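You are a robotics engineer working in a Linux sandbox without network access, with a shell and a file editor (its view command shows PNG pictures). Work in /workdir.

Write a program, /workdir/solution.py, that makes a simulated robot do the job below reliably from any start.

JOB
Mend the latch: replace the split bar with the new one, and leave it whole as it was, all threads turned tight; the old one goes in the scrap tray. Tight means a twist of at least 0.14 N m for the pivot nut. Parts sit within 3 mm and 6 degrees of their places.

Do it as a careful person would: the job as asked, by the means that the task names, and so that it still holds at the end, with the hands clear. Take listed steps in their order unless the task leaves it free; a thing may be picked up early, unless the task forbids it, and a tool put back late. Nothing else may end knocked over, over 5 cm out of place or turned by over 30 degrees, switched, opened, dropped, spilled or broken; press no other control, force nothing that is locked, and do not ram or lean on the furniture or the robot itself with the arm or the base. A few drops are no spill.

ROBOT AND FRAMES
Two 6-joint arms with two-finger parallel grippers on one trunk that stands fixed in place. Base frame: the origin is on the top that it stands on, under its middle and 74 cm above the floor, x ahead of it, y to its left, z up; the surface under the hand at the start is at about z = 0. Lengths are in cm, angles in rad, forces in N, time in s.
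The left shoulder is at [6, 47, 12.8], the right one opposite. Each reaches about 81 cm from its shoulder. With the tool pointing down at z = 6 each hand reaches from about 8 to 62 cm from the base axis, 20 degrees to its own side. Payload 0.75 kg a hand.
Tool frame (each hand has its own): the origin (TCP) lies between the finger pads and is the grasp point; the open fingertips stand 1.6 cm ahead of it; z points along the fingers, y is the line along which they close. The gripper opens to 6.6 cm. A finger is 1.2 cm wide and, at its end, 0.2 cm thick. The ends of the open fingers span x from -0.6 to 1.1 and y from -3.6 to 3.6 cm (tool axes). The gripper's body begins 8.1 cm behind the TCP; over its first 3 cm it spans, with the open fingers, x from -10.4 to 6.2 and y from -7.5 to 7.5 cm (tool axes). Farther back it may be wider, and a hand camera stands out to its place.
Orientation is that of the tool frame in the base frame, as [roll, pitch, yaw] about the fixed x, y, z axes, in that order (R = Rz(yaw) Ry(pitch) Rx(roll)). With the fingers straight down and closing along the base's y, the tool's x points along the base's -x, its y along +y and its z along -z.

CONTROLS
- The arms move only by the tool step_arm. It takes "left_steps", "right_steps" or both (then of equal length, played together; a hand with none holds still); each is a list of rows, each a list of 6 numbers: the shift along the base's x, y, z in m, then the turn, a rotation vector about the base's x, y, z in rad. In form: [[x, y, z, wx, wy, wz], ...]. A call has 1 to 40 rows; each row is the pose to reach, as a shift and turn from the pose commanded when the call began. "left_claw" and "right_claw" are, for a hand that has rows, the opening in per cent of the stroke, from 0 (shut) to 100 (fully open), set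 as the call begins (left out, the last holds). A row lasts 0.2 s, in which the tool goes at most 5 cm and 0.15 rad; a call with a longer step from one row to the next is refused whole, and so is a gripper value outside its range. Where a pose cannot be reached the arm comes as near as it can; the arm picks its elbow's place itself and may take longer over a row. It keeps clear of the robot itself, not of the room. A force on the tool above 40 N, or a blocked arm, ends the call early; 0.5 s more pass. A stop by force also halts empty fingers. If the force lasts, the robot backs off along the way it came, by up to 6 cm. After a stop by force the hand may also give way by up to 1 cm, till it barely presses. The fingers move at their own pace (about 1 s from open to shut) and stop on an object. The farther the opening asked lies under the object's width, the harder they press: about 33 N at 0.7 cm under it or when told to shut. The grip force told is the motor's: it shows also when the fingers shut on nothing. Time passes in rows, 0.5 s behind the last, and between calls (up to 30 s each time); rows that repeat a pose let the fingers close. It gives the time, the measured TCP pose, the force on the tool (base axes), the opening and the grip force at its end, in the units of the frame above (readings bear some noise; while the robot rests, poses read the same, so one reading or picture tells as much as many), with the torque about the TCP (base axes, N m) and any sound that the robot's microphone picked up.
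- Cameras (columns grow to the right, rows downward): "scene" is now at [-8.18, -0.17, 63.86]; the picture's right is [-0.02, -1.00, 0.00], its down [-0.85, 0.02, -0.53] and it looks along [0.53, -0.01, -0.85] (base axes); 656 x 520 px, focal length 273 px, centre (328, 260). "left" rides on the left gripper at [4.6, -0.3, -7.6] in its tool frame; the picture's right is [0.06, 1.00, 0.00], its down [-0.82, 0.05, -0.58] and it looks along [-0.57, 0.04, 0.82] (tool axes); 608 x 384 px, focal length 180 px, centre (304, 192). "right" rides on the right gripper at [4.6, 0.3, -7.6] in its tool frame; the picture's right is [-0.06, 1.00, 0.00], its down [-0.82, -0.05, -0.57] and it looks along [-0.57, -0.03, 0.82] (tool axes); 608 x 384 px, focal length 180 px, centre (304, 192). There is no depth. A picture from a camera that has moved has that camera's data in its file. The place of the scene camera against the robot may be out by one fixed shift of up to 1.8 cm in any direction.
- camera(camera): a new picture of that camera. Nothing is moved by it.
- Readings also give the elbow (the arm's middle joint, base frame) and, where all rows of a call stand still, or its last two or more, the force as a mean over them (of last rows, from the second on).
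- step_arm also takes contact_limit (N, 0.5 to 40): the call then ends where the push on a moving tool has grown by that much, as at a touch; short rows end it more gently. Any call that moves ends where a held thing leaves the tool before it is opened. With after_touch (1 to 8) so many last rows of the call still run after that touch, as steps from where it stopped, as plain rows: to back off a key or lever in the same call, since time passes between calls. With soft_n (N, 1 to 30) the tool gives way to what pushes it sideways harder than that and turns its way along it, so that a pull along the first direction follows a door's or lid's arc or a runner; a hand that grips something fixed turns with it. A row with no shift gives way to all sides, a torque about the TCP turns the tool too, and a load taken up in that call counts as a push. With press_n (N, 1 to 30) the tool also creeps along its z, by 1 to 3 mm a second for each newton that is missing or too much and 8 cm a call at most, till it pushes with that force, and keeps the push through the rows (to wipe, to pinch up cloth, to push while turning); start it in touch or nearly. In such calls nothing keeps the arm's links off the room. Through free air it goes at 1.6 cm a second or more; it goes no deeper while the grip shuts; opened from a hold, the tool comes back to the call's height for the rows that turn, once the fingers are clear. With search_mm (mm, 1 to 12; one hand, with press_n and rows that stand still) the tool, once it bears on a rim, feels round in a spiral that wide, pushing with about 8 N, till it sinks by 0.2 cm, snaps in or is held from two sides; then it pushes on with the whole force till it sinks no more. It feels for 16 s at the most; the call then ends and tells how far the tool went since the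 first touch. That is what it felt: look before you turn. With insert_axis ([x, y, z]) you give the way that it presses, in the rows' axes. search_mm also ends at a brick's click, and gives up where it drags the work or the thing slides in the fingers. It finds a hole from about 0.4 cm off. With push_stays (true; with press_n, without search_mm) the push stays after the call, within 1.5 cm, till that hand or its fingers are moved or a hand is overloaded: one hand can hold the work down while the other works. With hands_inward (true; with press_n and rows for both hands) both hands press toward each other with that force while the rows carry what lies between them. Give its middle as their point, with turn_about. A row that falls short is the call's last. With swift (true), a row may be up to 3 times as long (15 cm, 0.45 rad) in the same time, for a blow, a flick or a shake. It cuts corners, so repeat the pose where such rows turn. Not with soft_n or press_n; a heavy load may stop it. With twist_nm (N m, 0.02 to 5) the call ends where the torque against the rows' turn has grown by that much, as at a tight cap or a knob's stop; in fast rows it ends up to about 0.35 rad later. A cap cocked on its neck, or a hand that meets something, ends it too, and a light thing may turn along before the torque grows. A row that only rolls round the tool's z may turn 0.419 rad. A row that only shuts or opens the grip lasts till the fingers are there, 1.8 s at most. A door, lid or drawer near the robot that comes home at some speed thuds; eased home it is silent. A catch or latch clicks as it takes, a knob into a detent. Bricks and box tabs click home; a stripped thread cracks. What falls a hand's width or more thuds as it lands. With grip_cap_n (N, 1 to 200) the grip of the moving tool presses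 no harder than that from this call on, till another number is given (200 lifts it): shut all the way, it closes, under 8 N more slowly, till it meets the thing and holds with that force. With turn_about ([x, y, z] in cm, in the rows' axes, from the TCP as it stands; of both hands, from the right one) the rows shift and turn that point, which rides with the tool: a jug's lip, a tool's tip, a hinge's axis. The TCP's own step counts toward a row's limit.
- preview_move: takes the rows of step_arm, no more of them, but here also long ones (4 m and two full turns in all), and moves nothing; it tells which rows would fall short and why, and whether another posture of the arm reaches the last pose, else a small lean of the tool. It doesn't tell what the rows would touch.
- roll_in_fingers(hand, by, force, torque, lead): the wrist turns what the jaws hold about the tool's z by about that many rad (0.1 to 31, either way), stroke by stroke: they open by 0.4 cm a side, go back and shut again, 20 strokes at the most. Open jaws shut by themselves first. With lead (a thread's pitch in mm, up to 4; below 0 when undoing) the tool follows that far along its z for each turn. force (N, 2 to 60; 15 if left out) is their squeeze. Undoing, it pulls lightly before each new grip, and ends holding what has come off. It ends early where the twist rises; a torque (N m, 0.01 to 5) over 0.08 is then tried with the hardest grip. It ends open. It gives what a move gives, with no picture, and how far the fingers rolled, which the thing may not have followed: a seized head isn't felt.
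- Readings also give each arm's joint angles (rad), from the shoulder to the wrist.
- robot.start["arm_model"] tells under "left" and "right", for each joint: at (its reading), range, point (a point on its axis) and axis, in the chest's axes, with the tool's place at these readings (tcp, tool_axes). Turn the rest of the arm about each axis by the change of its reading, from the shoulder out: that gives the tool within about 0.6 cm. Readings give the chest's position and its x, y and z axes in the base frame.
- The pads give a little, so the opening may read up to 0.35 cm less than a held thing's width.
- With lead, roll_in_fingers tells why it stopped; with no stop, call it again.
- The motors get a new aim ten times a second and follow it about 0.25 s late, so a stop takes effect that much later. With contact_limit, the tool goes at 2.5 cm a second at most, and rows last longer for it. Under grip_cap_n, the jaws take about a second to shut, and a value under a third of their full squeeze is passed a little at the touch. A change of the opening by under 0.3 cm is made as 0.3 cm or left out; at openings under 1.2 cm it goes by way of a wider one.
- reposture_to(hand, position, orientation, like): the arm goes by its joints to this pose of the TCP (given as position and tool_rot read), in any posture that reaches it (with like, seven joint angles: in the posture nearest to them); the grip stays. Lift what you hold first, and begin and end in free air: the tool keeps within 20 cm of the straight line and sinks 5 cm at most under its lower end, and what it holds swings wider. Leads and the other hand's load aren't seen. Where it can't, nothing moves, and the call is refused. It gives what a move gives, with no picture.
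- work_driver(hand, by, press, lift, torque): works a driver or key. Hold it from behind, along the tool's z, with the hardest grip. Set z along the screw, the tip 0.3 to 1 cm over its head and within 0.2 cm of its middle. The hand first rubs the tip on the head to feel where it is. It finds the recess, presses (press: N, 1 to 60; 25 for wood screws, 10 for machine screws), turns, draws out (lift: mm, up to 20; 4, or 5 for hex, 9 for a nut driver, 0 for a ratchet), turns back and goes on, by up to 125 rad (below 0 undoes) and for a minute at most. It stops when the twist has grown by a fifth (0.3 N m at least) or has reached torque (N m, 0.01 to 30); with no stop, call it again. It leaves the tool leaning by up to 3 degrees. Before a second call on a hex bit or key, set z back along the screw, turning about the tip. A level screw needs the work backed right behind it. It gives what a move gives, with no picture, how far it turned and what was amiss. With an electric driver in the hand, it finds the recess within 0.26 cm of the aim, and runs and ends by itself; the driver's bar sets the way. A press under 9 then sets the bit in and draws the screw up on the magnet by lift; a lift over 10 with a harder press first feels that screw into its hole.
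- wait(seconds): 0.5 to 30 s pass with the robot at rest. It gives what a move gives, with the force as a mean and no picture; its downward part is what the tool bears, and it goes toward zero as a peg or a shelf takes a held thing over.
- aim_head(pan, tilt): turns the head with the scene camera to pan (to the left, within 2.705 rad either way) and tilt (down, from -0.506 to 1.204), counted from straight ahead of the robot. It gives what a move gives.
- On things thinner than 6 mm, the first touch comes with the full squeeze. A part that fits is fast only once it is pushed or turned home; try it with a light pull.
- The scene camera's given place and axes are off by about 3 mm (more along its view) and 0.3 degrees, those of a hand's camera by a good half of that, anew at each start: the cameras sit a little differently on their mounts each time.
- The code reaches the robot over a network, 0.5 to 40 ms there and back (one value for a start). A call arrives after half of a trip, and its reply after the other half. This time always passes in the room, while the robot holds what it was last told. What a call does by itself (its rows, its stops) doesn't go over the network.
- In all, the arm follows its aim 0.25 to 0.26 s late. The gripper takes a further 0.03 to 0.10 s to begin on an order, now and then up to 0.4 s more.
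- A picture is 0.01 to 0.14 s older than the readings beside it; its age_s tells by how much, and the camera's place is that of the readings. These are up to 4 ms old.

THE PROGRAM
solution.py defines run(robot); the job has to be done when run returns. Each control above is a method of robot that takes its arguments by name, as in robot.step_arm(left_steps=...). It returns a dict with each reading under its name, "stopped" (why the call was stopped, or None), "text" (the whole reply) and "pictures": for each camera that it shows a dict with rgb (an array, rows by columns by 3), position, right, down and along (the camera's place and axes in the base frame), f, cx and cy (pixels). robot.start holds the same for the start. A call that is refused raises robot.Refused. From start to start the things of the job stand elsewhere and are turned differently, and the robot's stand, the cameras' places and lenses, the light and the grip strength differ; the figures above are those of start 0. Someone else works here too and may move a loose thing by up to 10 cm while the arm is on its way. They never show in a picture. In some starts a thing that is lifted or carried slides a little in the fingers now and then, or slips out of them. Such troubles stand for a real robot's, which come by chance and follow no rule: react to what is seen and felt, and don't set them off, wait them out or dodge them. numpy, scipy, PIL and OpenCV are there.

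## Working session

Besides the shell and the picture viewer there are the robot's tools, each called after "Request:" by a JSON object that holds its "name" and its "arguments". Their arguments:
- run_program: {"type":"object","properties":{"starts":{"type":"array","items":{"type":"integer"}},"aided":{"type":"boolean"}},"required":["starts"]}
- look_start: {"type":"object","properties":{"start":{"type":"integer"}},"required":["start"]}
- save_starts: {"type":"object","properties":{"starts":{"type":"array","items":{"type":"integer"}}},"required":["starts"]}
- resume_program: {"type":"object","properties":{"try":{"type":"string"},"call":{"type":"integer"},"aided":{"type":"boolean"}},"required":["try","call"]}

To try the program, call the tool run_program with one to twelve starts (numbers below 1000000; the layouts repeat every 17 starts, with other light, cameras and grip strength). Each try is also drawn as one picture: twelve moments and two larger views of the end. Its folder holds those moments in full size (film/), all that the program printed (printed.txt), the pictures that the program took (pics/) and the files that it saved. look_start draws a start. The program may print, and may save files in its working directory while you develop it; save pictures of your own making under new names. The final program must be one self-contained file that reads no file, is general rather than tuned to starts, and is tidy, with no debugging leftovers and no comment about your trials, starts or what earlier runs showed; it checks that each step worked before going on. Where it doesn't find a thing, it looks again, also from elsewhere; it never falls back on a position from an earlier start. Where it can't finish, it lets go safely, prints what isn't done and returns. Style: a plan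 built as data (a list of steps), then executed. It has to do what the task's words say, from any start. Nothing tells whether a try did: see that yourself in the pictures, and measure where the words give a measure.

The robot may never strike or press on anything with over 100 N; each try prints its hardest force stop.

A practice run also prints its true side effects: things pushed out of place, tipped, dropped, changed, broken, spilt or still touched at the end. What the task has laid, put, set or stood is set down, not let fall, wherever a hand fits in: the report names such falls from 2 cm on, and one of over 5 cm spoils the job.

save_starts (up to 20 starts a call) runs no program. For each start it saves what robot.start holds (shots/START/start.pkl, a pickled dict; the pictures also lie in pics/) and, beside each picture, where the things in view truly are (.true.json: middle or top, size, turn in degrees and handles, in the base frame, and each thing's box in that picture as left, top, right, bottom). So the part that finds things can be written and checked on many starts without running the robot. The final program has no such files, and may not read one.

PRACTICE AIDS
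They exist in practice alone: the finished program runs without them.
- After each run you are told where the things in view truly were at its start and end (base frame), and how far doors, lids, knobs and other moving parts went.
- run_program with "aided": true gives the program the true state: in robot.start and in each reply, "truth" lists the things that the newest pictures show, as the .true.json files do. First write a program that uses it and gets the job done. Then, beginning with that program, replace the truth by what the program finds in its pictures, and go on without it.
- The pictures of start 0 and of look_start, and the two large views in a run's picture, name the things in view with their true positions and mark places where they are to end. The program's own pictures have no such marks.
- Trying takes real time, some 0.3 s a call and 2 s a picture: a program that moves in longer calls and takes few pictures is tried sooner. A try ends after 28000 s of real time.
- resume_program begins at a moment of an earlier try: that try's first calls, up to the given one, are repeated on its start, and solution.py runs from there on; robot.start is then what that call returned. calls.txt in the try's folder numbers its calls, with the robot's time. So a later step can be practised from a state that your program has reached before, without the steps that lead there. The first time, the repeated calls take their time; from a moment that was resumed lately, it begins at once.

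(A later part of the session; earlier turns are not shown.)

View /workdir/v/a.png

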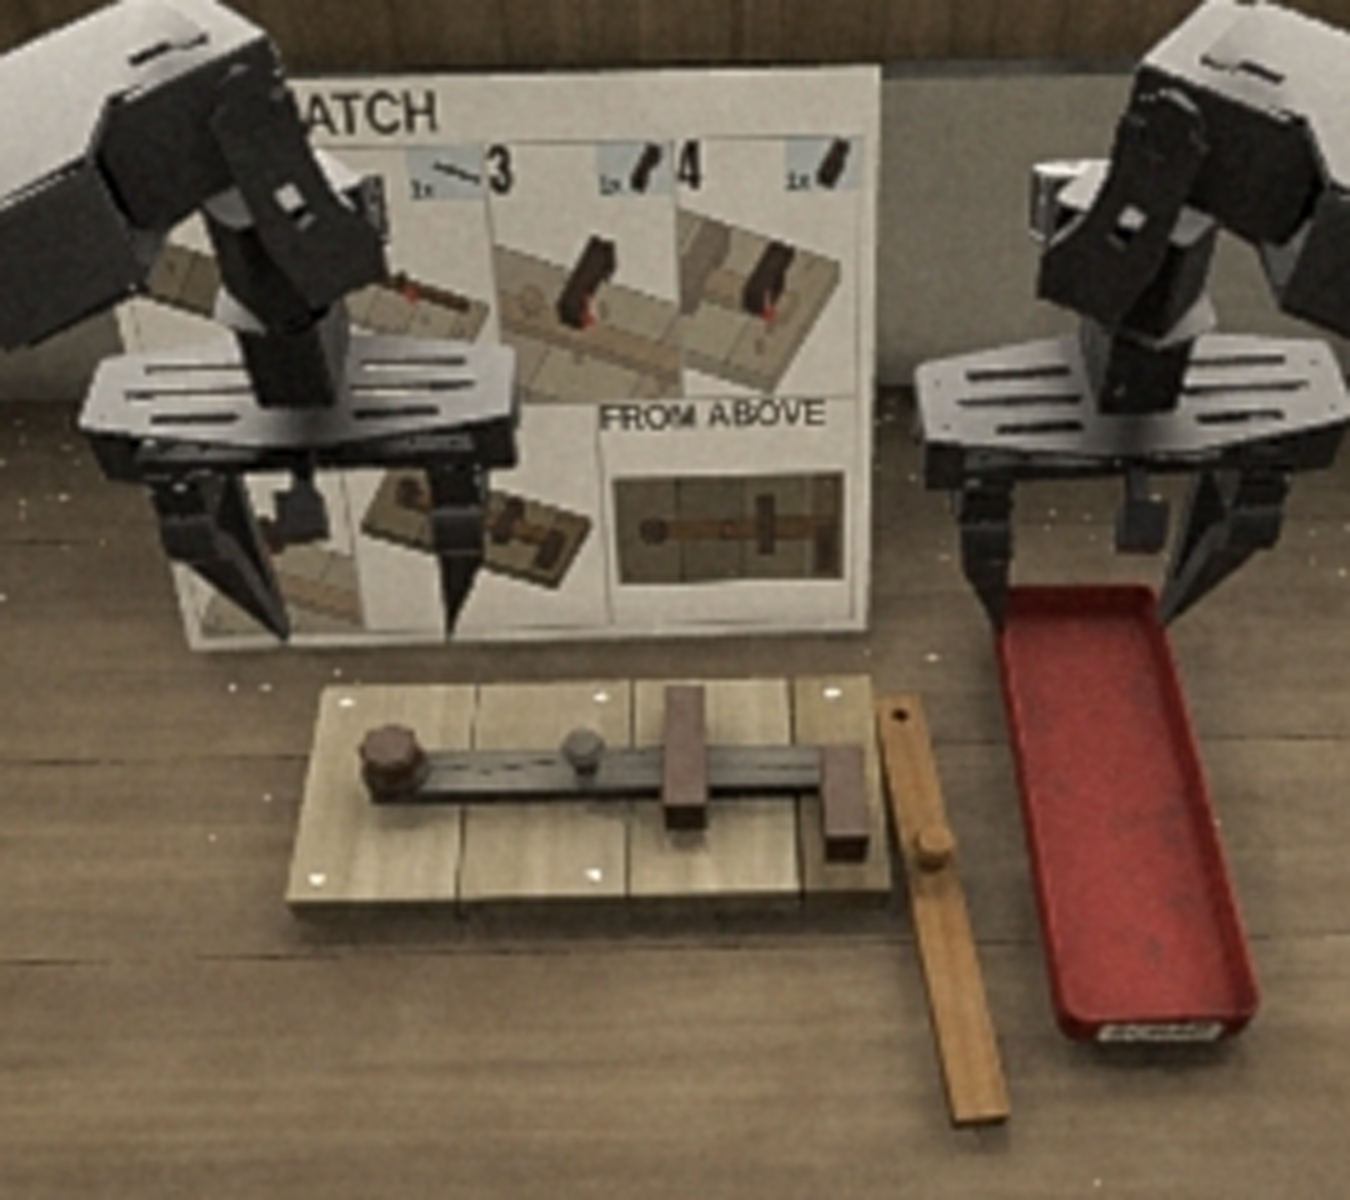

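View /workdir/v/m0.png

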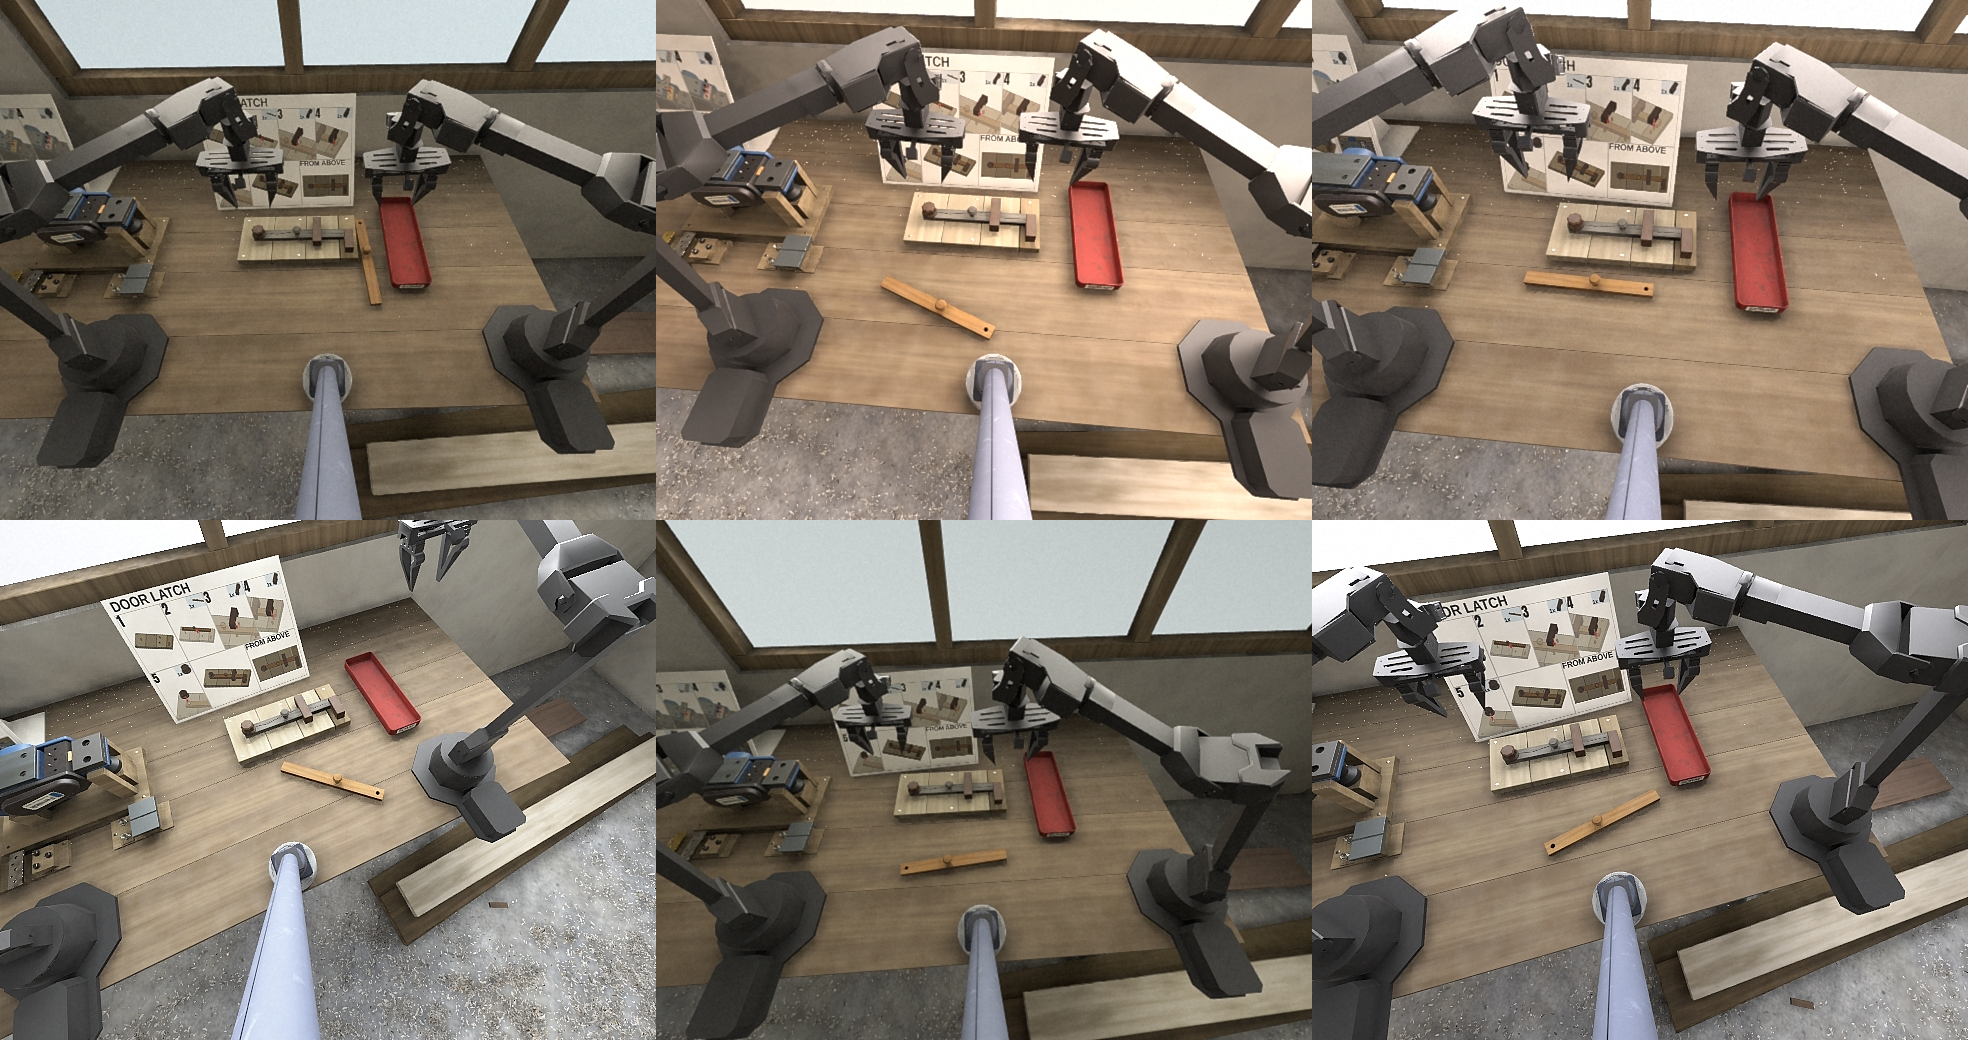

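View /workdir/v/m1.png

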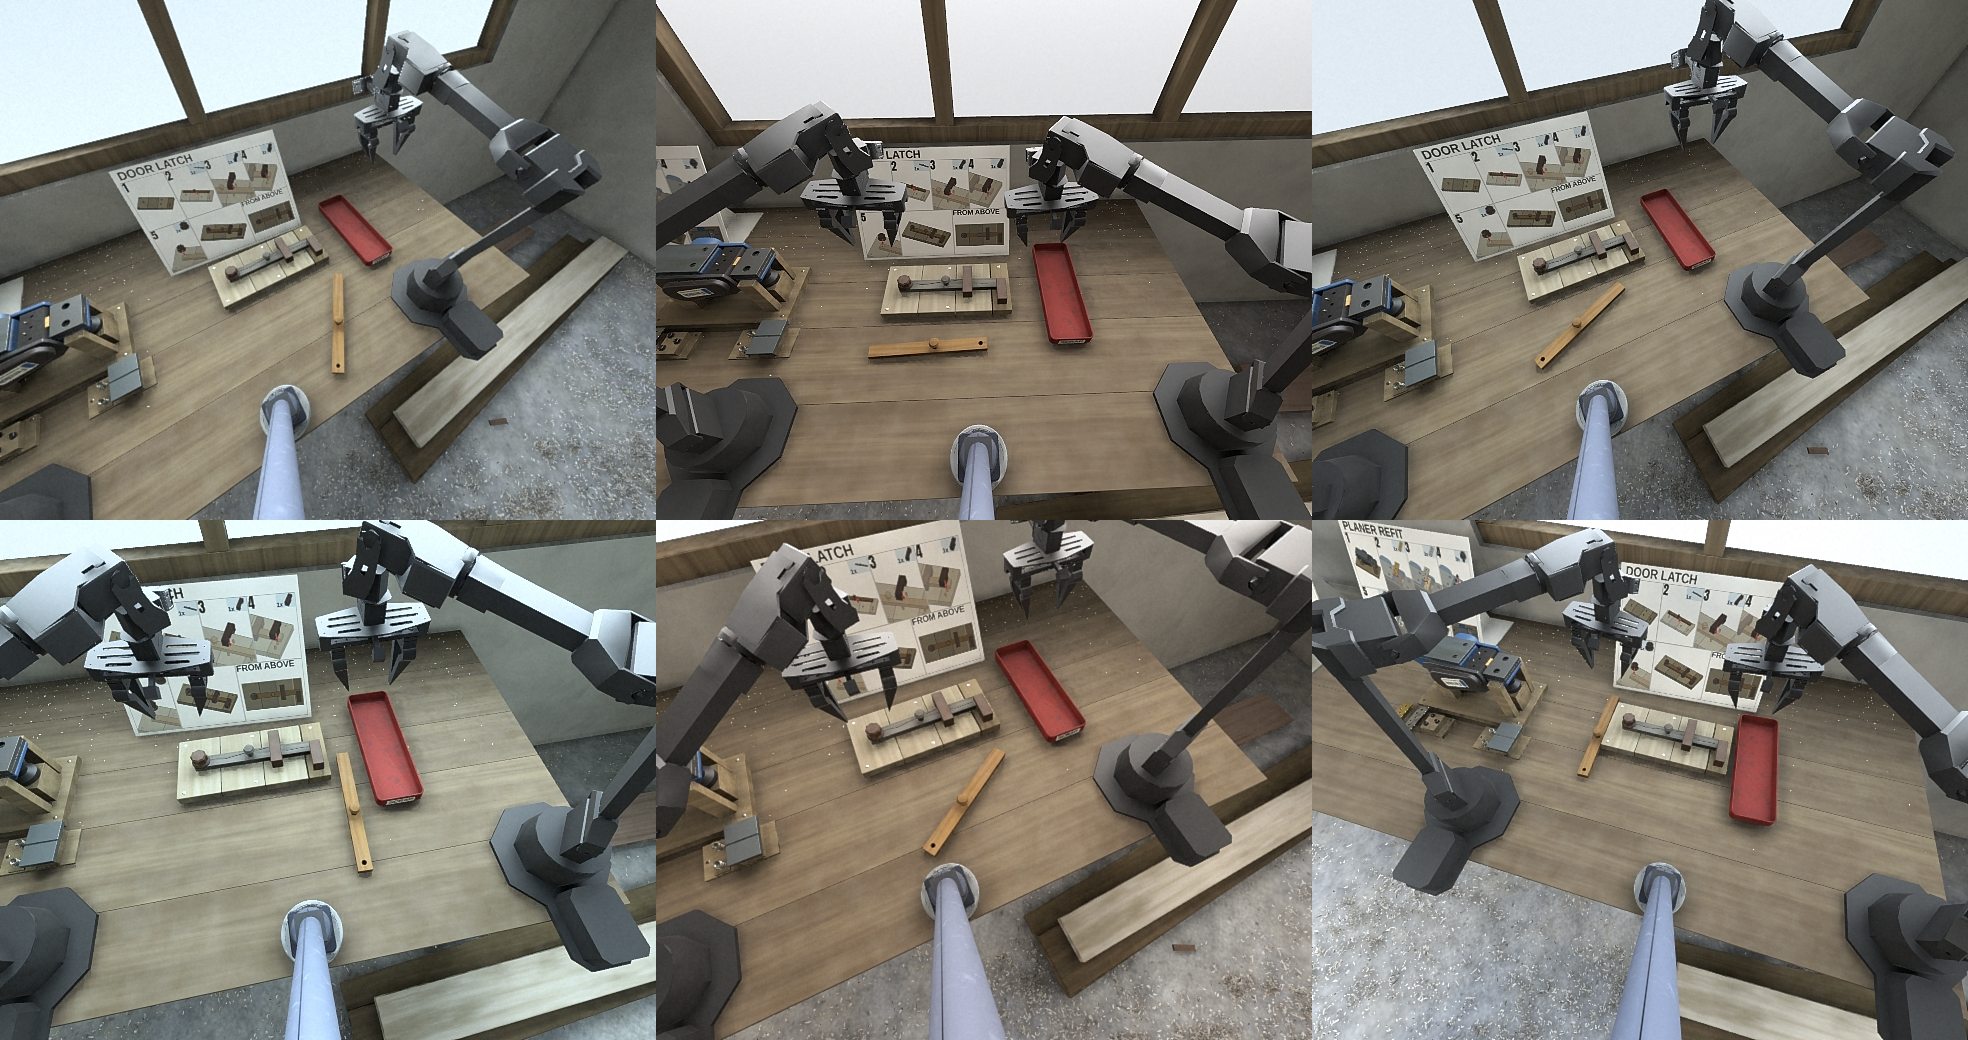

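View /workdir/v/m2.png

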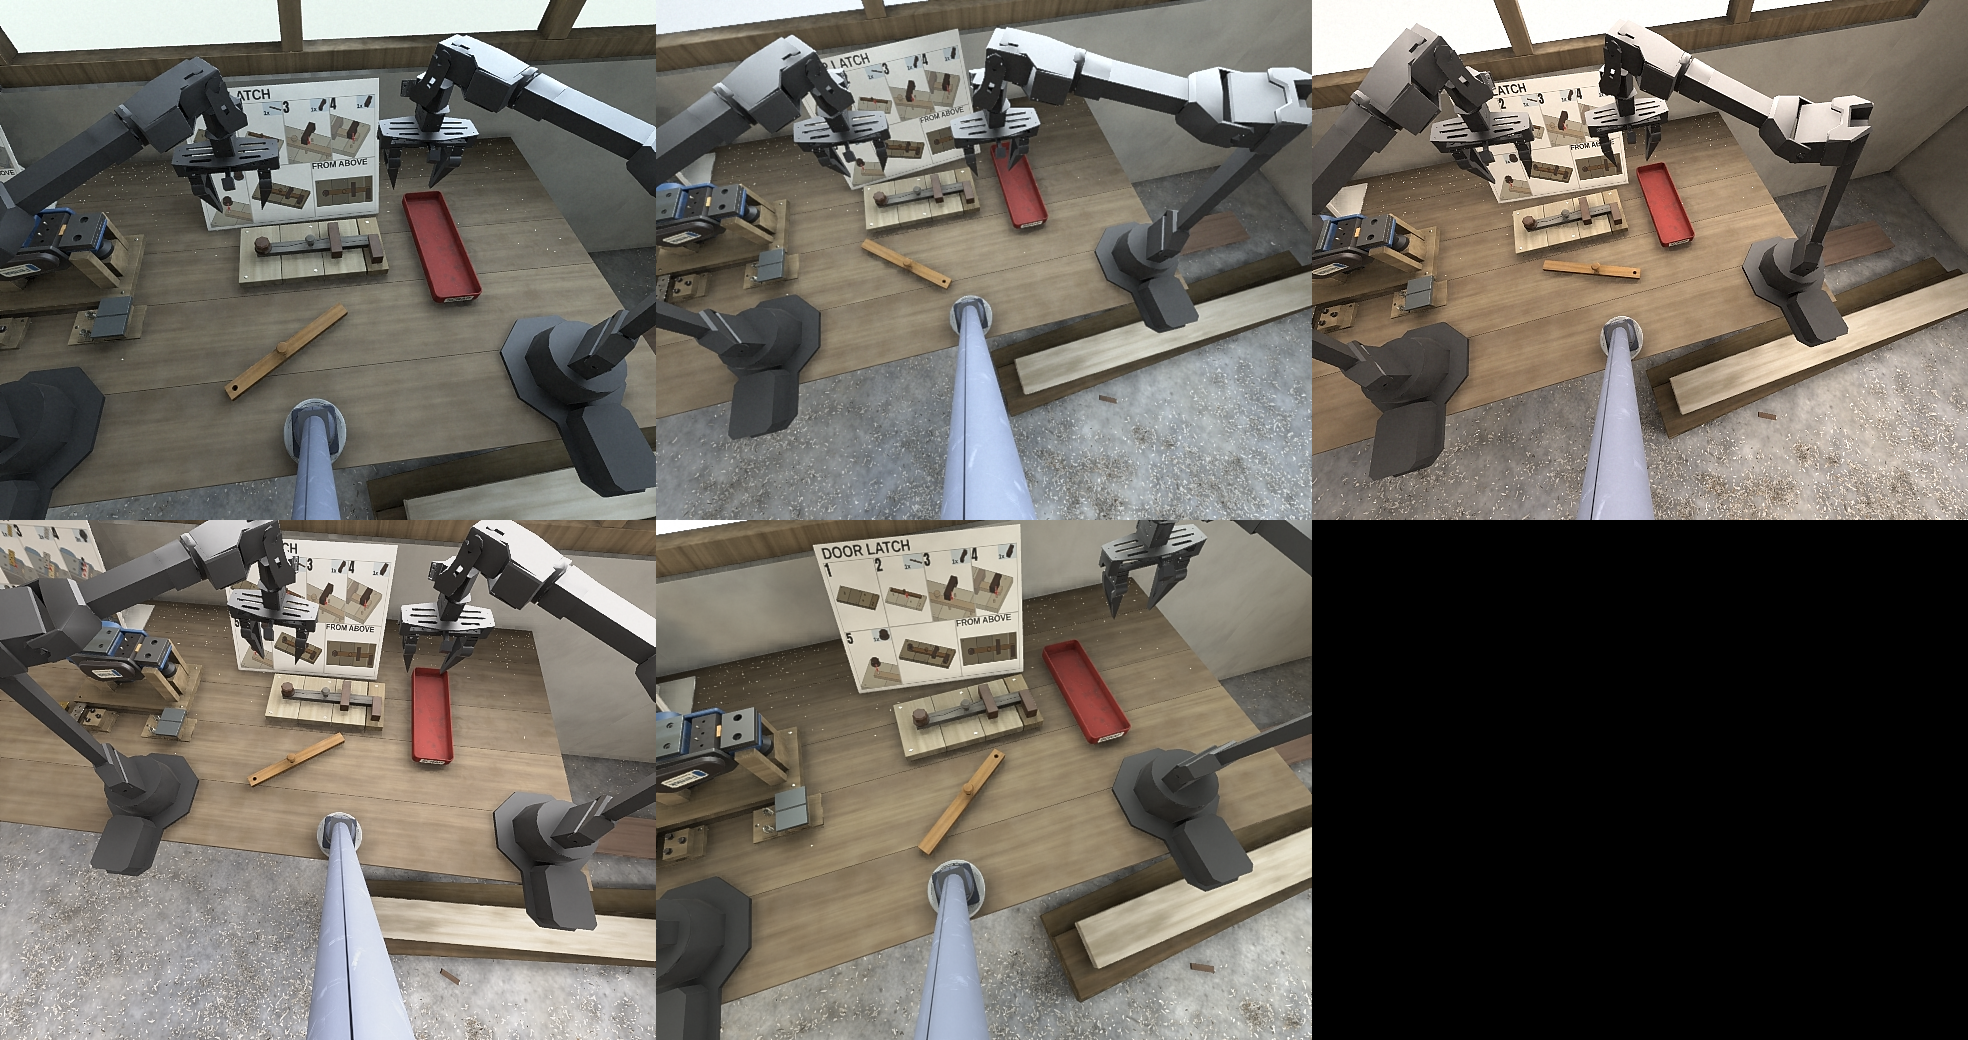

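```bash
cd /workdir; python3 -c "
import pickle, json, numpy as np, cv2
for s in range(17):
    d=pickle.load(open(f'shots/{s}/start.pkl','rb'))
    print(s,'L',d['left_position'],d['left_tool_rot'],'R',d['right_position'],d['right_tool_rot'],d['head pan, tilt'],d['pictures']['scene']['position'],d['pictures']['scene']['f'],d['pictures']['left']['f'],d['pictures']['right']['f'],d['left_width'],d['chest position'], d['arm_model']['left']['point'][0])
"; python3 -c "import scipy, cv2, numpy; print(scipy.__version__, cv2.__version__, numpy.__version__)"; python3 -c "import matplotlib" ; python3 -c "import torch"; which gcc g++
```

```text
0 L [32.26, 14.3, 22.52] [3.125, -0.016, 3.138] R [31.74, -15.27, 22.56] [-3.126, -0.014, -3.135] [-0.021, 1.014] [-8.18 -0.17 63.86] 272.9 179.9 179.9 6.6 [-0.0, -0.0, 12.77] [6.0, 47.0, -4.8]
1 L [32.08, 14.8, 22.55] [3.126, -0.014, 3.136] R [34.02, -8.77, 22.44] [-3.124, -0.014, -3.133] [0.072, 1.065] [-8.6   0.53 63.47] 306.0 179.9 179.9 6.59 [-0.01, -0.0, 12.79] [6.0, 47.0, -4.8]
2 L [30.92, 17.28, 26.19] [3.126, -0.012, 3.138] R [32.81, -12.64, 22.51] [-3.126, -0.015, -3.131] [0.087, 1.012] [-8.19  0.68 63.87] 339.5 179.9 179.9 6.6 [-0.01, -0.0, 12.79] [6.0, 47.0, -4.8]
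3 L [39.46, 46.93, 20.2] [3.14, -0.019, 3.142] R [36.66, -46.54, 31.43] [-3.14, -0.017, 3.135] [-0.431, 1.126] [-9.72 -2.9  63.04] 268.3 179.9 179.9 6.61 [-0.01, -0.0, 12.8] [6.0, 47.0, -4.8]
4 L [36.58, 20.13, 22.51] [3.126, -0.016, 3.138] R [27.59, -8.09, 28.0] [-3.122, -0.013, -3.131] [-0.061, 0.916] [-7.46 -0.52 64.65] 253.8 179.9 179.9 6.61 [-0.03, 0.01, 12.79] [6.0, 47.0, -4.8]
5 L [36.67, 20.04, 22.57] [3.128, -0.016, 3.138] R [31.42, -15.98, 22.52] [-3.126, -0.016, -3.135] [-0.253, 1.07] [-8.85 -1.85 63.44] 299.9 179.9 179.9 6.6 [0.01, 0.01, 12.78] [6.0, 47.0, -4.8]
6 L [39.62, 47.18, 29.1] [3.14, -0.021, -3.141] R [32.22, -45.02, 29.8] [-3.14, -0.015, -3.14] [-0.546, 0.948] [-8.89 -4.32 64.39] 258.3 179.9 179.9 6.61 [-0.01, -0.0, 12.8] [6.0, 47.0, -4.8]
7 L [30.55, 17.88, 28.35] [3.126, -0.014, 3.138] R [32.43, -13.9, 25.55] [-3.128, -0.014, -3.135] [-0.033, 0.874] [-7.16 -0.29 65.01] 290.5 179.9 179.9 6.59 [0.0, 0.01, 12.79] [6.0, 47.0, -4.8]
8 L [39.39, 46.86, 20.17] [3.141, -0.021, -3.142] R [33.95, -37.13, 31.72] [-3.135, -0.014, 3.141] [-0.44, 0.986] [-8.72 -3.43 64.07] 272.7 179.9 179.9 6.61 [-0.01, -0.01, 12.81] [6.0, 47.0, -4.8]
9 L [31.95, 15.1, 25.44] [3.126, -0.014, 3.138] R [31.91, -15.09, 26.51] [-3.128, -0.014, -3.133] [-0.182, 1.03] [-8.41 -1.4  63.73] 339.0 179.9 179.9 6.59 [-0.01, -0.01, 12.8] [6.0, 47.0, -4.8]
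10 L [28.76, 0.72, 22.38] [3.12, -0.01, 3.135] R [39.02, -35.61, 22.7] [-3.136, -0.016, -3.138] [-0.419, 1.11] [-9.56 -2.87 63.14] 326.0 179.9 179.9 6.6 [0.01, 0.01, 12.82] [6.0, 47.0, -4.8]
11 L [36.05, 21.15, 22.54] [3.128, -0.018, 3.138] R [34.15, -8.07, 22.43] [-3.124, -0.014, -3.133] [0.286, 1.086] [-9.05  2.05 63.31] 288.9 179.9 179.9 6.6 [-0.01, -0.01, 12.8] [6.0, 47.0, -4.8]
12 L [34.11, 9.07, 22.45] [3.122, -0.014, 3.136] R [35.99, -21.22, 22.6] [-3.128, -0.015, -3.137] [-0.113, 0.981] [-7.97 -0.91 64.11] 337.0 179.9 179.9 6.6 [0.02, -0.01, 12.8] [6.0, 47.0, -4.8]
13 L [31.83, 15.28, 22.52] [3.124, -0.016, 3.136] R [26.38, -11.48, 22.59] [-3.126, -0.011, -3.134] [-0.232, 1.201] [-9.93 -1.44 62.54] 246.9 179.9 179.9 6.6 [0.0, -0.0, 12.8] [6.0, 47.0, -4.8]
14 L [32.79, 13.23, 27.37] [3.126, -0.012, 3.138] R [33.31, -11.35, 24.79] [-3.124, -0.014, -3.131] [-0.267, 1.136] [-9.42 -1.8  62.96] 245.5 179.9 179.9 6.61 [-0.0, -0.0, 12.8] [6.0, 47.0, -4.8]
15 L [31.61, 15.7, 22.5] [3.124, -0.014, 3.136] R [32.46, -13.67, 22.56] [-3.124, -0.014, -3.135] [0.117, 1.201] [-9.8   0.72 62.54] 262.1 179.9 179.9 6.6 [0.01, -0.0, 12.79] [6.0, 47.0, -4.8]
16 L [39.55, 46.85, 25.08] [3.14, -0.021, 3.14] R [33.61, -42.83, 25.82] [-3.14, -0.016, -3.141] [-0.311, 1.114] [-9.31 -2.15 63.12] 324.4 179.9 179.9 6.59 [-0.01, -0.02, 12.8] [6.0, 47.0, -4.8]
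1.16.1 4.12.0 2.3.5Traceback (most recent call last):
  File "<string>", line 1, in <module>
    import matplotlib
ModuleNotFoundError: No module named 'matplotlib'
Traceback (most recent call last):
  File "<string>", line 1, in <module>
    import torch
ModuleNotFoundError: No module named 'torch'
which: no gcc in (/usr/local/sbin:/usr/local/bin:/usr/sbin:/usr/bin:/sbin:/bin)
which: no g++ in (/usr/local/sbin:/usr/local/bin:/usr/sbin:/usr/bin:/sbin:/bin)
```

```bash
mkdir -p /workdir/dev; cd /workdir; cat > dev/lib0.py <<'EOF'
import numpy as np, pickle, time
from scipy.spatial.transform import Rotation as Rot

def down(yaw=0.0, pitch=0.0, roll=0.0):
    """fingers down; yaw about z (deg); pitch>0 points the fingers forward"""
    base = np.diag([-1.0, 1.0, -1.0])
    return Rot.from_euler('z', yaw, degrees=True).as_matrix() @ Rot.from_euler('y', -pitch, degrees=True).as_matrix() @ Rot.from_euler('x', roll, degrees=True).as_matrix() @ base

class Bot:
    def __init__(s, robot):
        s.r = robot; s.last = dict(robot.start); s.n = 0; s.log=[]
    def take(s, rep):
        s.last.update({k: v for k, v in rep.items()})
        return rep
    def pose(s, h):
        return np.array(s.last[h + '_position'], float), Rot.from_euler('xyz', s.last[h + '_tool_rot']).as_matrix()
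    def rel(s, h, d, w=(0, 0, 0), step=2.5, wstep=0.12, hold=1, claw=None, **kw):
        d = np.array(d, float); w = np.array(w, float)
        n = int(max(1, np.ceil(np.linalg.norm(d) / step), np.ceil(np.linalg.norm(w) / wstep)))
        rows = [list(d * k / n / 100) + list(w * k / n) for k in range(1, n + 1)]
        rows += [rows[-1]] * hold
        a = {h + '_steps': [[float(x) for x in r] for r in rows]}
        if claw is not None: a[h + '_claw'] = claw
        rep = s.take(s.r.step_arm(**a, **kw))
        s.show(h, 'rel %s %s %s' % (np.round(d, 2), np.round(w, 3), kw), rep)
        return rep
    def show(s, h, tag, rep):
        print(tag, '| t', rep.get('t'), 'p', rep.get(h + '_position'), 'r', rep.get(h + '_tool_rot'), 'F', rep.get(h + '_wrist_force'), 'T', rep.get(h + '_ft_torque'), 'w', rep.get(h + '_width'), 'g', rep.get(h + '_gripper_force'), 'stop', rep.get('stopped'), list(rep.get('pictures', {})))
    def goto(s, h, p, R, it=1, **kw):
        for i in range(it):
            p0, R0 = s.pose(h)
            rep = s.rel(h, np.array(p) - p0, Rot.from_matrix(R @ R0.T).as_rotvec(), **kw)
        return rep
    def pic(s, c, tag=''):
        rep = s.take(s.r.camera(camera=c))
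        d = dict(rep); d['tag'] = tag
        pickle.dump(d, open('shot_%03d_%s.pkl' % (s.n, c), 'wb')); s.n += 1
        return rep['pictures'][c]
EOF
cat > dev/e1.py <<'EOF'
def run(robot):
    b = Bot(robot)
    print([m for m in dir(robot) if not m.startswith('_')])
    rep = b.goto('right', [25, -35, 25], down())
    print(rep['text']); print(rep.keys())
    b.goto('left', [25, 30, 25], down())
    b.pic('scene')
    print(b.last['text'])
    for p, R in [([33, 18, 12], down()), ([33, 6, 12], down()), ([37, 2, 10], down()), ([35, -5, 10], down()),
                 ([36, -3, 14], down(0,-30)), ([36, 12, 14], down(0,-30)),
                 ([38, 6, 11], down(-90)), ([38, -3, 10], down(-90)), ([38, 20, 11], down(-90)),
                 ([45, 20, 20], down(0, 45)), ([45, 10, 20], down(0, 45)), ([45, 2, 20], down(0, 45)),
                 ([45, 20, 12], down(0, 45)), ([45, 2, 12], down(0, 45))]:
        b.goto('left', p, R, it=2)
        b.pic('left')
    b.goto('left', [30, 20, 20], down())
EOF
cat dev/lib0.py dev/e1.py > solution.py
```

```text
(no output)
```

Request:
{"name": "run_program", "arguments": {"starts": [0], "aided": true}}

```text
start 0: the program ran to its end; ended at 49 s after 46 calls; force stops 0; side effects: none; picture: runs/002_start0/film.png
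truly, at the start (base frame, cm): new bar middle [30.8, -11.5, 2.0], turned -176.0 degrees; latch staple middle [38.3, 2.0, 3.6], turned -90.0 degrees; latch keeper middle [35.0, -6.6, 3.6], turned -90.0 degrees; pivot nut middle [37.7, 18.0, 4.9], turned -90.0 degrees; split bar middle [37.7, 6.0, 4.2], turned -90.0 degrees; latch scrap top [36.7, -22.0, 0.4], turned -90.0 degrees; scrap tray middle [36.7, -22.0, 1.5], turned -90.0 degrees; latch leaflet middle [59.8, 11.9, 13.3], turned -89.0 degrees; front shoe middle [24.4, 47.1, 2.5], turned -90.0 degrees; shoe spring middle [26.3, 52.9, 1.4], turned -90.0 degrees; shoe spring middle [22.5, 52.9, 1.4], turned -90.0 degrees
truly, at the end (base frame, cm): new bar middle [30.8, -11.5, 2.0], turned -176.0 degrees; latch staple middle [38.3, 2.0, 3.6], turned -90.0 degrees; latch keeper middle [35.0, -6.6, 3.6], turned -90.0 degrees; pivot nut middle [37.7, 18.0, 4.9], turned -90.0 degrees; split bar middle [37.7, 6.0, 4.2], turned -90.0 degrees; latch scrap top [36.7, -22.0, 0.4], turned -90.0 degrees; scrap tray middle [36.7, -22.0, 1.5], turned -90.0 degrees; latch leaflet middle [59.8, 11.9, 13.3], turned -89.0 degrees; front shoe middle [24.4, 47.1, 2.5], turned -90.0 degrees; shoe spring middle [26.3, 52.9, 1.4], turned -90.0 degrees; shoe spring middle [22.5, 52.9, 1.4], turned -90.0 degrees
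005, 1.567] F [-2.1, 4.0, 0.8] T [-0.1, 0.0, -0.1] w 6.6 g 0.0 stop None []
rel [ 0.12 -1.5  -0.95] [0.005 0.014 0.004] {} | t 26.4 p [37.89, -1.5, 10.79] r [3.128, 0.003, 1.569] F [-2.3, 2.8, 0.2] T [-0.03, 0.05, -0.1] w 6.6 g 0.0 stop None []
rel [ 0.11 21.5   0.21] [0.003 0.014 0.002] {} | t 29.1 p [37.67, 19.57, 10.86] r [-3.138, 0.002, 1.571] F [4.5, -3.1, -1.0] T [-0.02, -0.1, 0.05] w 6.6 g 0.1 stop None []
rel [0.33 0.43 0.14] [ 0.002 -0.004 -0.   ] {} | t 30.0 p [37.88, 19.96, 10.87] r [-3.136, 0.0, 1.569] F [3.9, -4.0, -1.7] T [0.01, -0.13, 0.05] w 6.6 g 0.0 stop None []
rel [7.12 0.04 9.13] [-0.611 -0.618  1.486] {} | t 33.8 p [45.15, 20.57, 20.34] r [3.095, 0.787, 3.129] F [-1.9, 4.1, -0.6] T [-0.01, 0.06, -0.03] w 6.6 g 0.1 stop None []
rel [-0.15 -0.57 -0.34] [-0.033  0.002 -0.02 ] {} | t 34.7 p [45.21, 19.74, 20.36] r [-3.134, 0.794, -3.131] F [2.6, -1.8, 2.8] T [0.16, 0.0, -0.02] w 6.6 g 0.1 stop None []
rel [-0.21 -9.74 -0.36] [ 0.005  0.009 -0.005] {} | t 36.2 p [44.75, 10.23, 19.39] r [3.127, 0.782, 3.126] F [-3.7, 7.6, -1.9] T [0.06, -0.06, -0.1] w 6.6 g 0.1 stop None []
rel [ 0.25 -0.23  0.61] [-0.01  -0.003  0.005] {} | t 37.2 p [44.85, 9.99, 19.93] r [3.141, 0.782, 3.14] F [-4.2, 6.1, -1.2] T [-0.03, -0.09, -0.06] w 6.6 g 0.0 stop None []
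rel [ 0.15 -7.99  0.07] [-0.    -0.003  0.001] {} | t 38.8 p [45.32, 1.94, 20.17] r [-3.141, 0.784, -3.138] F [-5.2, 9.7, -3.4] T [-0.09, -0.08, 0.03] w 6.6 g 0.1 stop None []
rel [-0.32  0.06 -0.17] [ 0.    -0.001 -0.003] {} | t 39.8 p [45.19, 1.79, 19.6] r [3.138, 0.782, 3.14] F [4.7, -7.7, 2.1] T [0.08, 0.11, 0.0] w 6.6 g 0.0 stop None []
rel [-0.19 18.21 -7.6 ] [-0.003 -0.003 -0.001] {} | t 42.1 p [44.39, 19.54, 12.41] r [-3.136, 0.782, 3.137] F [4.1, -5.0, -1.2] T [0.09, 0.03, 0.08] w 6.6 g 0.1 stop None []
rel [ 0.61  0.46 -0.41] [ 0.004 -0.003  0.009] {} | t 43.1 p [44.98, 20.12, 12.42] r [-3.131, 0.792, -3.138] F [2.1, -3.2, 1.0] T [0.09, 0.05, 0.03] w 6.6 g 0.0 stop None []
rel [  0.02 -18.12  -0.42] [0.007 0.007 0.004] {} | t 45.4 p [45.22, 2.58, 11.5] r [3.129, 0.785, -3.136] F [-5.3, 9.4, -0.2] T [-0.09, -0.08, -0.01] w 6.6 g 0.1 stop None []
rel [-0.22 -0.58  0.5 ] [-0.009 -0.    -0.014] {} | t 46.4 p [45.13, 1.96, 11.95] r [-3.138, 0.789, -3.138] F [-1.8, 4.4, -0.2] T [0.04, -0.04, 0.11] w 6.6 g 0.0 stop None []
rel [-15.13  18.04   8.05] [ 0.002  0.789 -0.002] {} | t 49.1 p [30.09, 19.47, 20.43] r [3.14, 0.006, -3.135] F [4.5, -5.3, 1.2] T [-0.04, -0.08, 0.08] w 6.6 g 0.1 stop None []
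```

```bash
cd /workdir; ls runs/002_start0 runs/002_start0/pics | head -90; head -c 6000 runs/002_start0/printed.txt; cat runs/002_start0/calls.txt | head -10
```

```text
runs/002_start0:
calls.txt
film
film.png
pics
printed.txt
shot_000_scene.pkl
shot_001_left.pkl
shot_002_left.pkl
shot_003_left.pkl
shot_004_left.pkl
shot_005_left.pkl
shot_006_left.pkl
shot_007_left.pkl
shot_008_left.pkl
shot_009_left.pkl
shot_010_left.pkl
shot_011_left.pkl
shot_012_left.pkl
shot_013_left.pkl
shot_014_left.pkl
solution.py

runs/002_start0/pics:
000_left.json
000_left.png
000_right.json
000_right.png
000_scene.json
000_scene.png
003_scene.json
003_scene.png
006_left.json
006_left.png
010_left.json
010_left.png
013_left.json
013_left.png
017_left.json
017_left.png
020_left.json
020_left.png
023_left.json
023_left.png
027_left.json
027_left.png
030_left.json
030_left.png
034_left.json
034_left.png
038_left.json
038_left.png
041_left.json
041_left.png
045_left.json
045_left.png
048_left.json
048_left.png
052_left.json
052_left.png
['Refused', 'start']
rel [ -6.74 -19.73   2.44] [ 0.016 -0.014 -0.007] {} | t 2.6 p [24.8, -34.79, 25.37] r [3.135, 0.004, 3.138] F [2.2, 3.4, 3.0] T [-0.02, -0.07, -0.09] w 6.6 g 0.1 stop None []
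t: 2.6
left_position: [32.3, 14.26, 22.5]
left_tool_rot: [3.125, -0.014, 3.138]
left_wrist_force: [1.8, -1.6, 1.4]
left_ft_torque: [0.02, 0.07, 0.01]
left_width: 6.6
left_gripper_force: 0.1
left_joint angles: [0.892, 0.223, 0.0, 1.29, 0.002, 1.649, 0.888]
left_elbow: [13.8, 37.3, 40.71]
right_position: [24.8, -34.79, 25.37]
right_tool_rot: [3.135, 0.004, 3.138]
right_wrist_force: [2.2, 3.4, 3.0]
right_ft_torque: [-0.02, -0.07, -0.09]
right_width: 6.6
right_gripper_force: 0.1
right_joint angles: [0.572, -0.447, 0.0, 1.92, 0.005, 1.662, 0.576]
right_elbow: [-0.41, -51.1, 42.41]
right joints allow a turn about the tool's z of: [2.443, -3.491]
chest position: [-0.0, -0.0, 12.77]
chest axes: [[1.0, 0.0, 0.0], [0.0, 1.0, 0.0], [0.0, 0.0, 1.0]]
head pan, tilt: [-0.021, 1.014]
dict_keys(['stopped', 'text', 't', 'left_position', 'left_tool_rot', 'left_wrist_force', 'left_ft_torque', 'left_width', 'left_gripper_force', 'left_joint angles', 'left_elbow', 'right_position', 'right_tool_rot', 'right_wrist_force', 'right_ft_torque', 'right_width', 'right_gripper_force', 'right_joint angles', 'right_elbow', "right joints allow a turn about the tool's z of", 'chest position', 'chest axes', 'head pan, tilt', 'truth', 'pictures'])
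rel [-7.3  15.74  2.5 ] [-0.017 -0.014  0.004] {} | t 4.9 p [24.93, 29.71, 25.46] r [-3.136, 0.007, -3.141] F [2.4, -4.1, 3.2] T [0.0, -0.11, 0.07] w 6.6 g 0.1 stop None []
taken
rel [  8.07 -11.71 -13.46] [ 0.006  0.007 -0.001] {} | t 7.3 p [32.99, 19.05, 11.61] r [3.138, -0.009, -3.14] F [-4.1, 4.7, -0.2] T [0.09, 0.06, -0.05] w 6.6 g 0.1 stop None []
rel [ 0.01 -1.05  0.39] [-0.004 -0.009 -0.002] {} | t 8.2 p [32.99, 17.91, 11.99] r [-3.142, -0.006, -3.141] F [-3.7, 5.5, -0.7] T [-0.06, -0.1, -0.07] w 6.6 g 0.0 stop None []
rel [ 1.000e-02 -1.191e+01  1.000e-02] [-0.    -0.006 -0.001] {} | t 10.0 p [32.72, 5.77, 11.81] r [3.14, 0.005, 3.138] F [-5.2, 8.8, -2.4] T [-0.09, 0.01, -0.07] w 6.6 g 0.0 stop None []
rel [0.28 0.23 0.19] [-0.002  0.005  0.004] {} | t 10.9 p [32.76, 5.7, 12.04] r [3.138, 0.005, 3.136] F [-5.3, 6.9, -1.0] T [-0.06, 0.0, 0.04] w 6.6 g 0.0 stop None []
rel [ 4.24 -3.7  -2.04] [-0.004  0.005  0.006] {} | t 12.3 p [37.05, 1.82, 9.9] r [3.14, 0.0, -3.14] F [-7.0, 10.5, -3.1] T [-0.02, -0.09, 0.05] w 6.6 g 0.0 stop None []
rel [-0.05  0.18  0.1 ] [-0.002 -0.    -0.002] {} | t 13.2 p [37.09, 1.87, 9.75] r [3.14, 0.0, -3.14] F [4.7, -6.6, 2.1] T [0.1, 0.0, 0.06] w 6.6 g 0.1 stop None []
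rel [-2.09 -6.87  0.25] [-0.002 -0.    -0.002] {} | t 14.4 p [36.08, -2.63, 10.07] r [-3.141, 0.0, -3.14] F [-3.0, 4.7, -0.2] T [-0.1, -0.02, -0.1] w 6.6 g 0.0 stop None []
rel [-1.08 -2.37 -0.07] [ 0.001  0.    -0.002] {} | t 15.1 p [36.08, -2.65, 10.03] r [-3.142, 0.0, -3.135] F [-1.8, 3.6, -0.2] T [-0.1, -0.01, -0.09] w 6.6 g 0.2 stop None []
rel [-0.08 -0.35  3.97] [-0.002  0.524 -0.006] {} | t 15.9 p [35.99, -2.71, 10.03] r [-3.14, -0.003, -3.135] F [-2.4, 2.6, 1.8] T [0.0, -0.06, -0.05] w 6.6 g 0.1 stop None []
rel [ 0.01 -0.29  3.97] [-0.     0.521 -0.007] {} | t 16.7 p [35.74, -2.73, 9.99] r [-3.138, -0.016, -3.138] F [-0.9, 3.6, 0.4] T [-0.1, -0.05, -0.01] w 6.6 g 0.1 stop None []
rel [ 0.26 14.73  4.01] [ 0.003  0.508 -0.004] {} | t 18.9 p [36.09, 11.73, 13.51] r [3.129, -0.527, -3.119] F [8.1, -8.5, 0.7] T [0.02, -0.12, 0.09] w 6.6 g 0.1 stop None []
rel [-0.09  0.27  0.49] [-0.011 -0.004 -0.016] {} | t 19.8 p [35.95, 11.83, 13.97] r [-3.138, -0.527, 3.136] F [8.6, -9.3, 0.8] T [-0.08, -0.02, 0.12] w 6.6 g 0.1 stop None []
rel [ 2.05 -5.83 -2.97] [-0.411 -0.414 -1.527] {} | t 23.4 p [38.2, 6.48, 10.69] r [-3.092, -0.01, 1.567] F [8.3, -9.9, -0.2] T [0.08, 0.06, 0.08] w 6.6 g 0.1 stop None []
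rel [-0.2  -0.48  0.31] [-0.01  -0.05   0.004] {} | t 24.3 p [38.01, 5.93, 11.15] r [-3.14, 0.005, 1.559] F [8.0, -9.8, 1.5] T [0.06, 0.1, -0.04] w 6.6 g 0.2 stop None []
rel [-0.01 -8.93 -1.15] [ 0.005 -0.002  0.012] {} | t 25.7 p [37.88, -1.5, 10.95] r [3.128, 0.005, 1.567] F [-2.1, 4.0, 0.8] T [-0.1, 0.0, -0.1] w 6.6 g 0.0 stop None []
rel [ 0.12 -1.5  -0.95] [0.005 0.014 0.004] {} | t 26.4 p [37.89, -1.5, 10.79] r [3.128, 0.003, 1.569] F [-2.3, 2.8, 0.2] T [-0.03, 0.05, -0.1] w 6.6 g 0.0 stop None []
rel [ 0.11 21.5   0.21] [0.003 0.014 0.002] {} | t 29.1 p [37.67, 19.57, 10.86] r [-3.138, 0.002, 1.571] F [4.5, -3.1, -1.0] T [-0.02, -0.1, 0.05] w 6.6 g 0.1 stop None []
rel [0.33 0.43 0.14] [ 0.002 -0.004 -0.   ] {} | t 30.0 p [37.88, 19.96, 10.87] r [-3.136, 0.0, 1.569] F [3.9, -4.0, -1.7] T [0.01, -0.13, 0.05] w 6.6 g 0.0 stop None []
rel [7.12 0.04 9.13] [-0.611 -0.618  1.486] {} | t 33.8 p [45.15, 20.57, 20.34] r [3.095, 0.787, 3.129] F [-1.9, 4.1, -0.6] T [-0.01, 0.06, -0.03] w 6.6 g 0.1 stop None []
rel [-0.15 -0.57 -0.34] [-0.033  0.002 -0.02 ] {} | t 34.7 p [45.21, 19.74, 20.36] r [-3.134, 0.794, -3.131] F [2.6, -1.8, 2.8] T [0.16, 0.0, -0.02] w 6.6 g 0.1 stop None []
rel [-0.21 -9.74 -0.36] [ 0.005  0.009 -0.005] {} | t 36.2 p [44.75, 10.23, 19.39] r [3.127, 0.782, 3.126] F [-3.7, 7.6, -1.9] T [0.06, -0.06, -0.1] w 6.6 g 0.1 stop None []
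rel [ 0.25 -0.23  0.61] [-0.01  -0.003  0.005] {} | t 37.2 p [44.85, 9.99, 19.93] r [3.141, 0.782, 3.14] F [-4.2, 6.1, -1.2] T [-0.03, -0.09, -0.06] w 6.6 g 0.0 stop None []
rel [ 0.15 -7.99  0.07] [-0.    -0.003  0.001] {} | t 38.8 p [45.32, 1.94, 20.17] r [-3.141, 0.784, -3.138] F [-5.2, 9.7, -3.4] T [-0.09, -0.08, 0.03] w 6.6 g 0.1 stop None []
rel [-0.32  0.06 -0.17] [ 0.    -0.001 -0.003] {} | t 39.8 p [45.19, 1.79, 19.6] r [3.138, 0.782, 3.14] F [4.7, -7.7, 2.1] T [0.08, 0.11, 0.0] w 6.6 g 0.0 stop None []
rel [-0.19 18.21 -7.6 ] [-0.003 -0.003 -0.001] {} | t 42.1 p [44.39, 19.54, 12.41] r [-3.136, 0.782, 3.137] F [4.1, -5.0, -1.2] T [0.09, 0.03, 0.08] w 6.6 g 0.1 stop None []
rel [ 0.61  0.46 -0.41] [ 0.004 -0.003  0.009] {} | t 43.1 p 1 2.6 s step_arm
2 4.9 s step_arm
3 4.9 s camera
4 7.3 s step_arm
5 8.2 s step_arm
6 8.2 s camera
7 10.0 s step_arm
8 10.9 s step_arm
9 10.9 s camera
10 12.3 s step_arm
```

View /workdir/runs/002_start0/film.png

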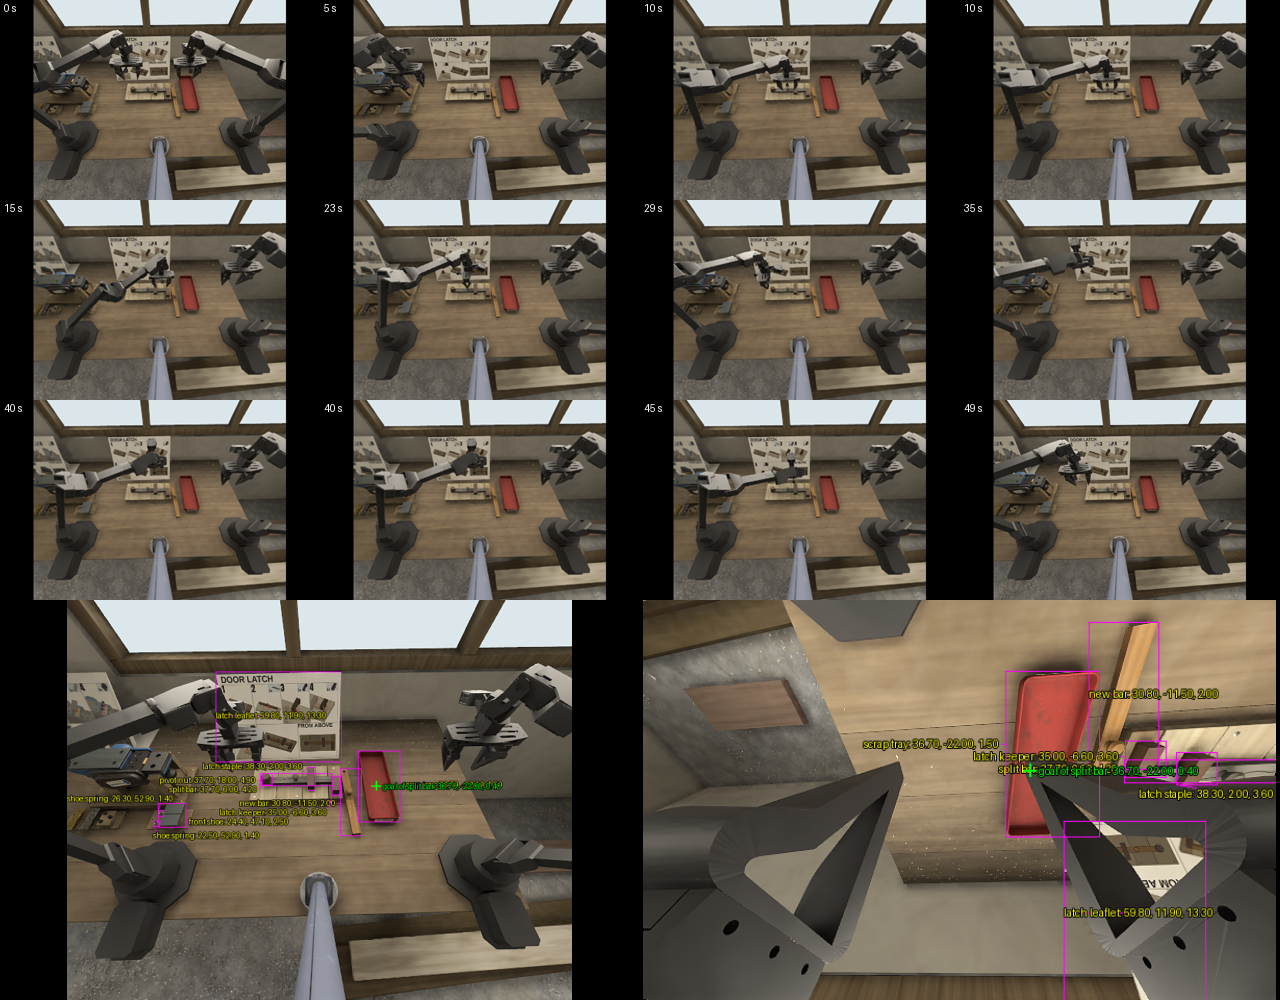

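```bash
cd /workdir; cat > dev/mont.py <<'EOF'
import sys, glob, cv2, numpy as np
def mont(files, out, cols=2, sc=1.5, flip=False, crop=None):
    ims=[]
    for f in files:
        im=cv2.imread(f) if isinstance(f,str) else f
        if crop: im=im[crop[1]:crop[3],crop[0]:crop[2]]
        if flip: im=im[::-1,::-1]
        im=cv2.resize(np.ascontiguousarray(im),None,fx=sc,fy=sc,interpolation=cv2.INTER_CUBIC)
        if isinstance(f,str): cv2.putText(im,f.split('/')[-1],(5,18),0,0.6,(0,255,255),1)
        ims.append(im)
    H=max(i.shape[0] for i in ims); W=max(i.shape[1] for i in ims)
    ims=[np.pad(i,((0,H-i.shape[0]),(0,W-i.shape[1]),(0,0))) for i in ims]
    while len(ims)%cols: ims.append(ims[0]*0)
    cv2.imwrite(out,np.vstack([np.hstack(ims[i:i+cols]) for i in range(0,len(ims),cols)]))
EOF
python3 -c "
import sys; sys.path.insert(0,'dev')
from mont import *
f=sorted(glob.glob('runs/002_start0/pics/*_left.png'))[1:]
mont(f[:6],'v/a.png',2,1.6,True); mont(f[6:9],'v/b.png',2,1.6,True); mont(f[9:],'v/c.png',2,1.6,True)"
```

```text
(no output)
```

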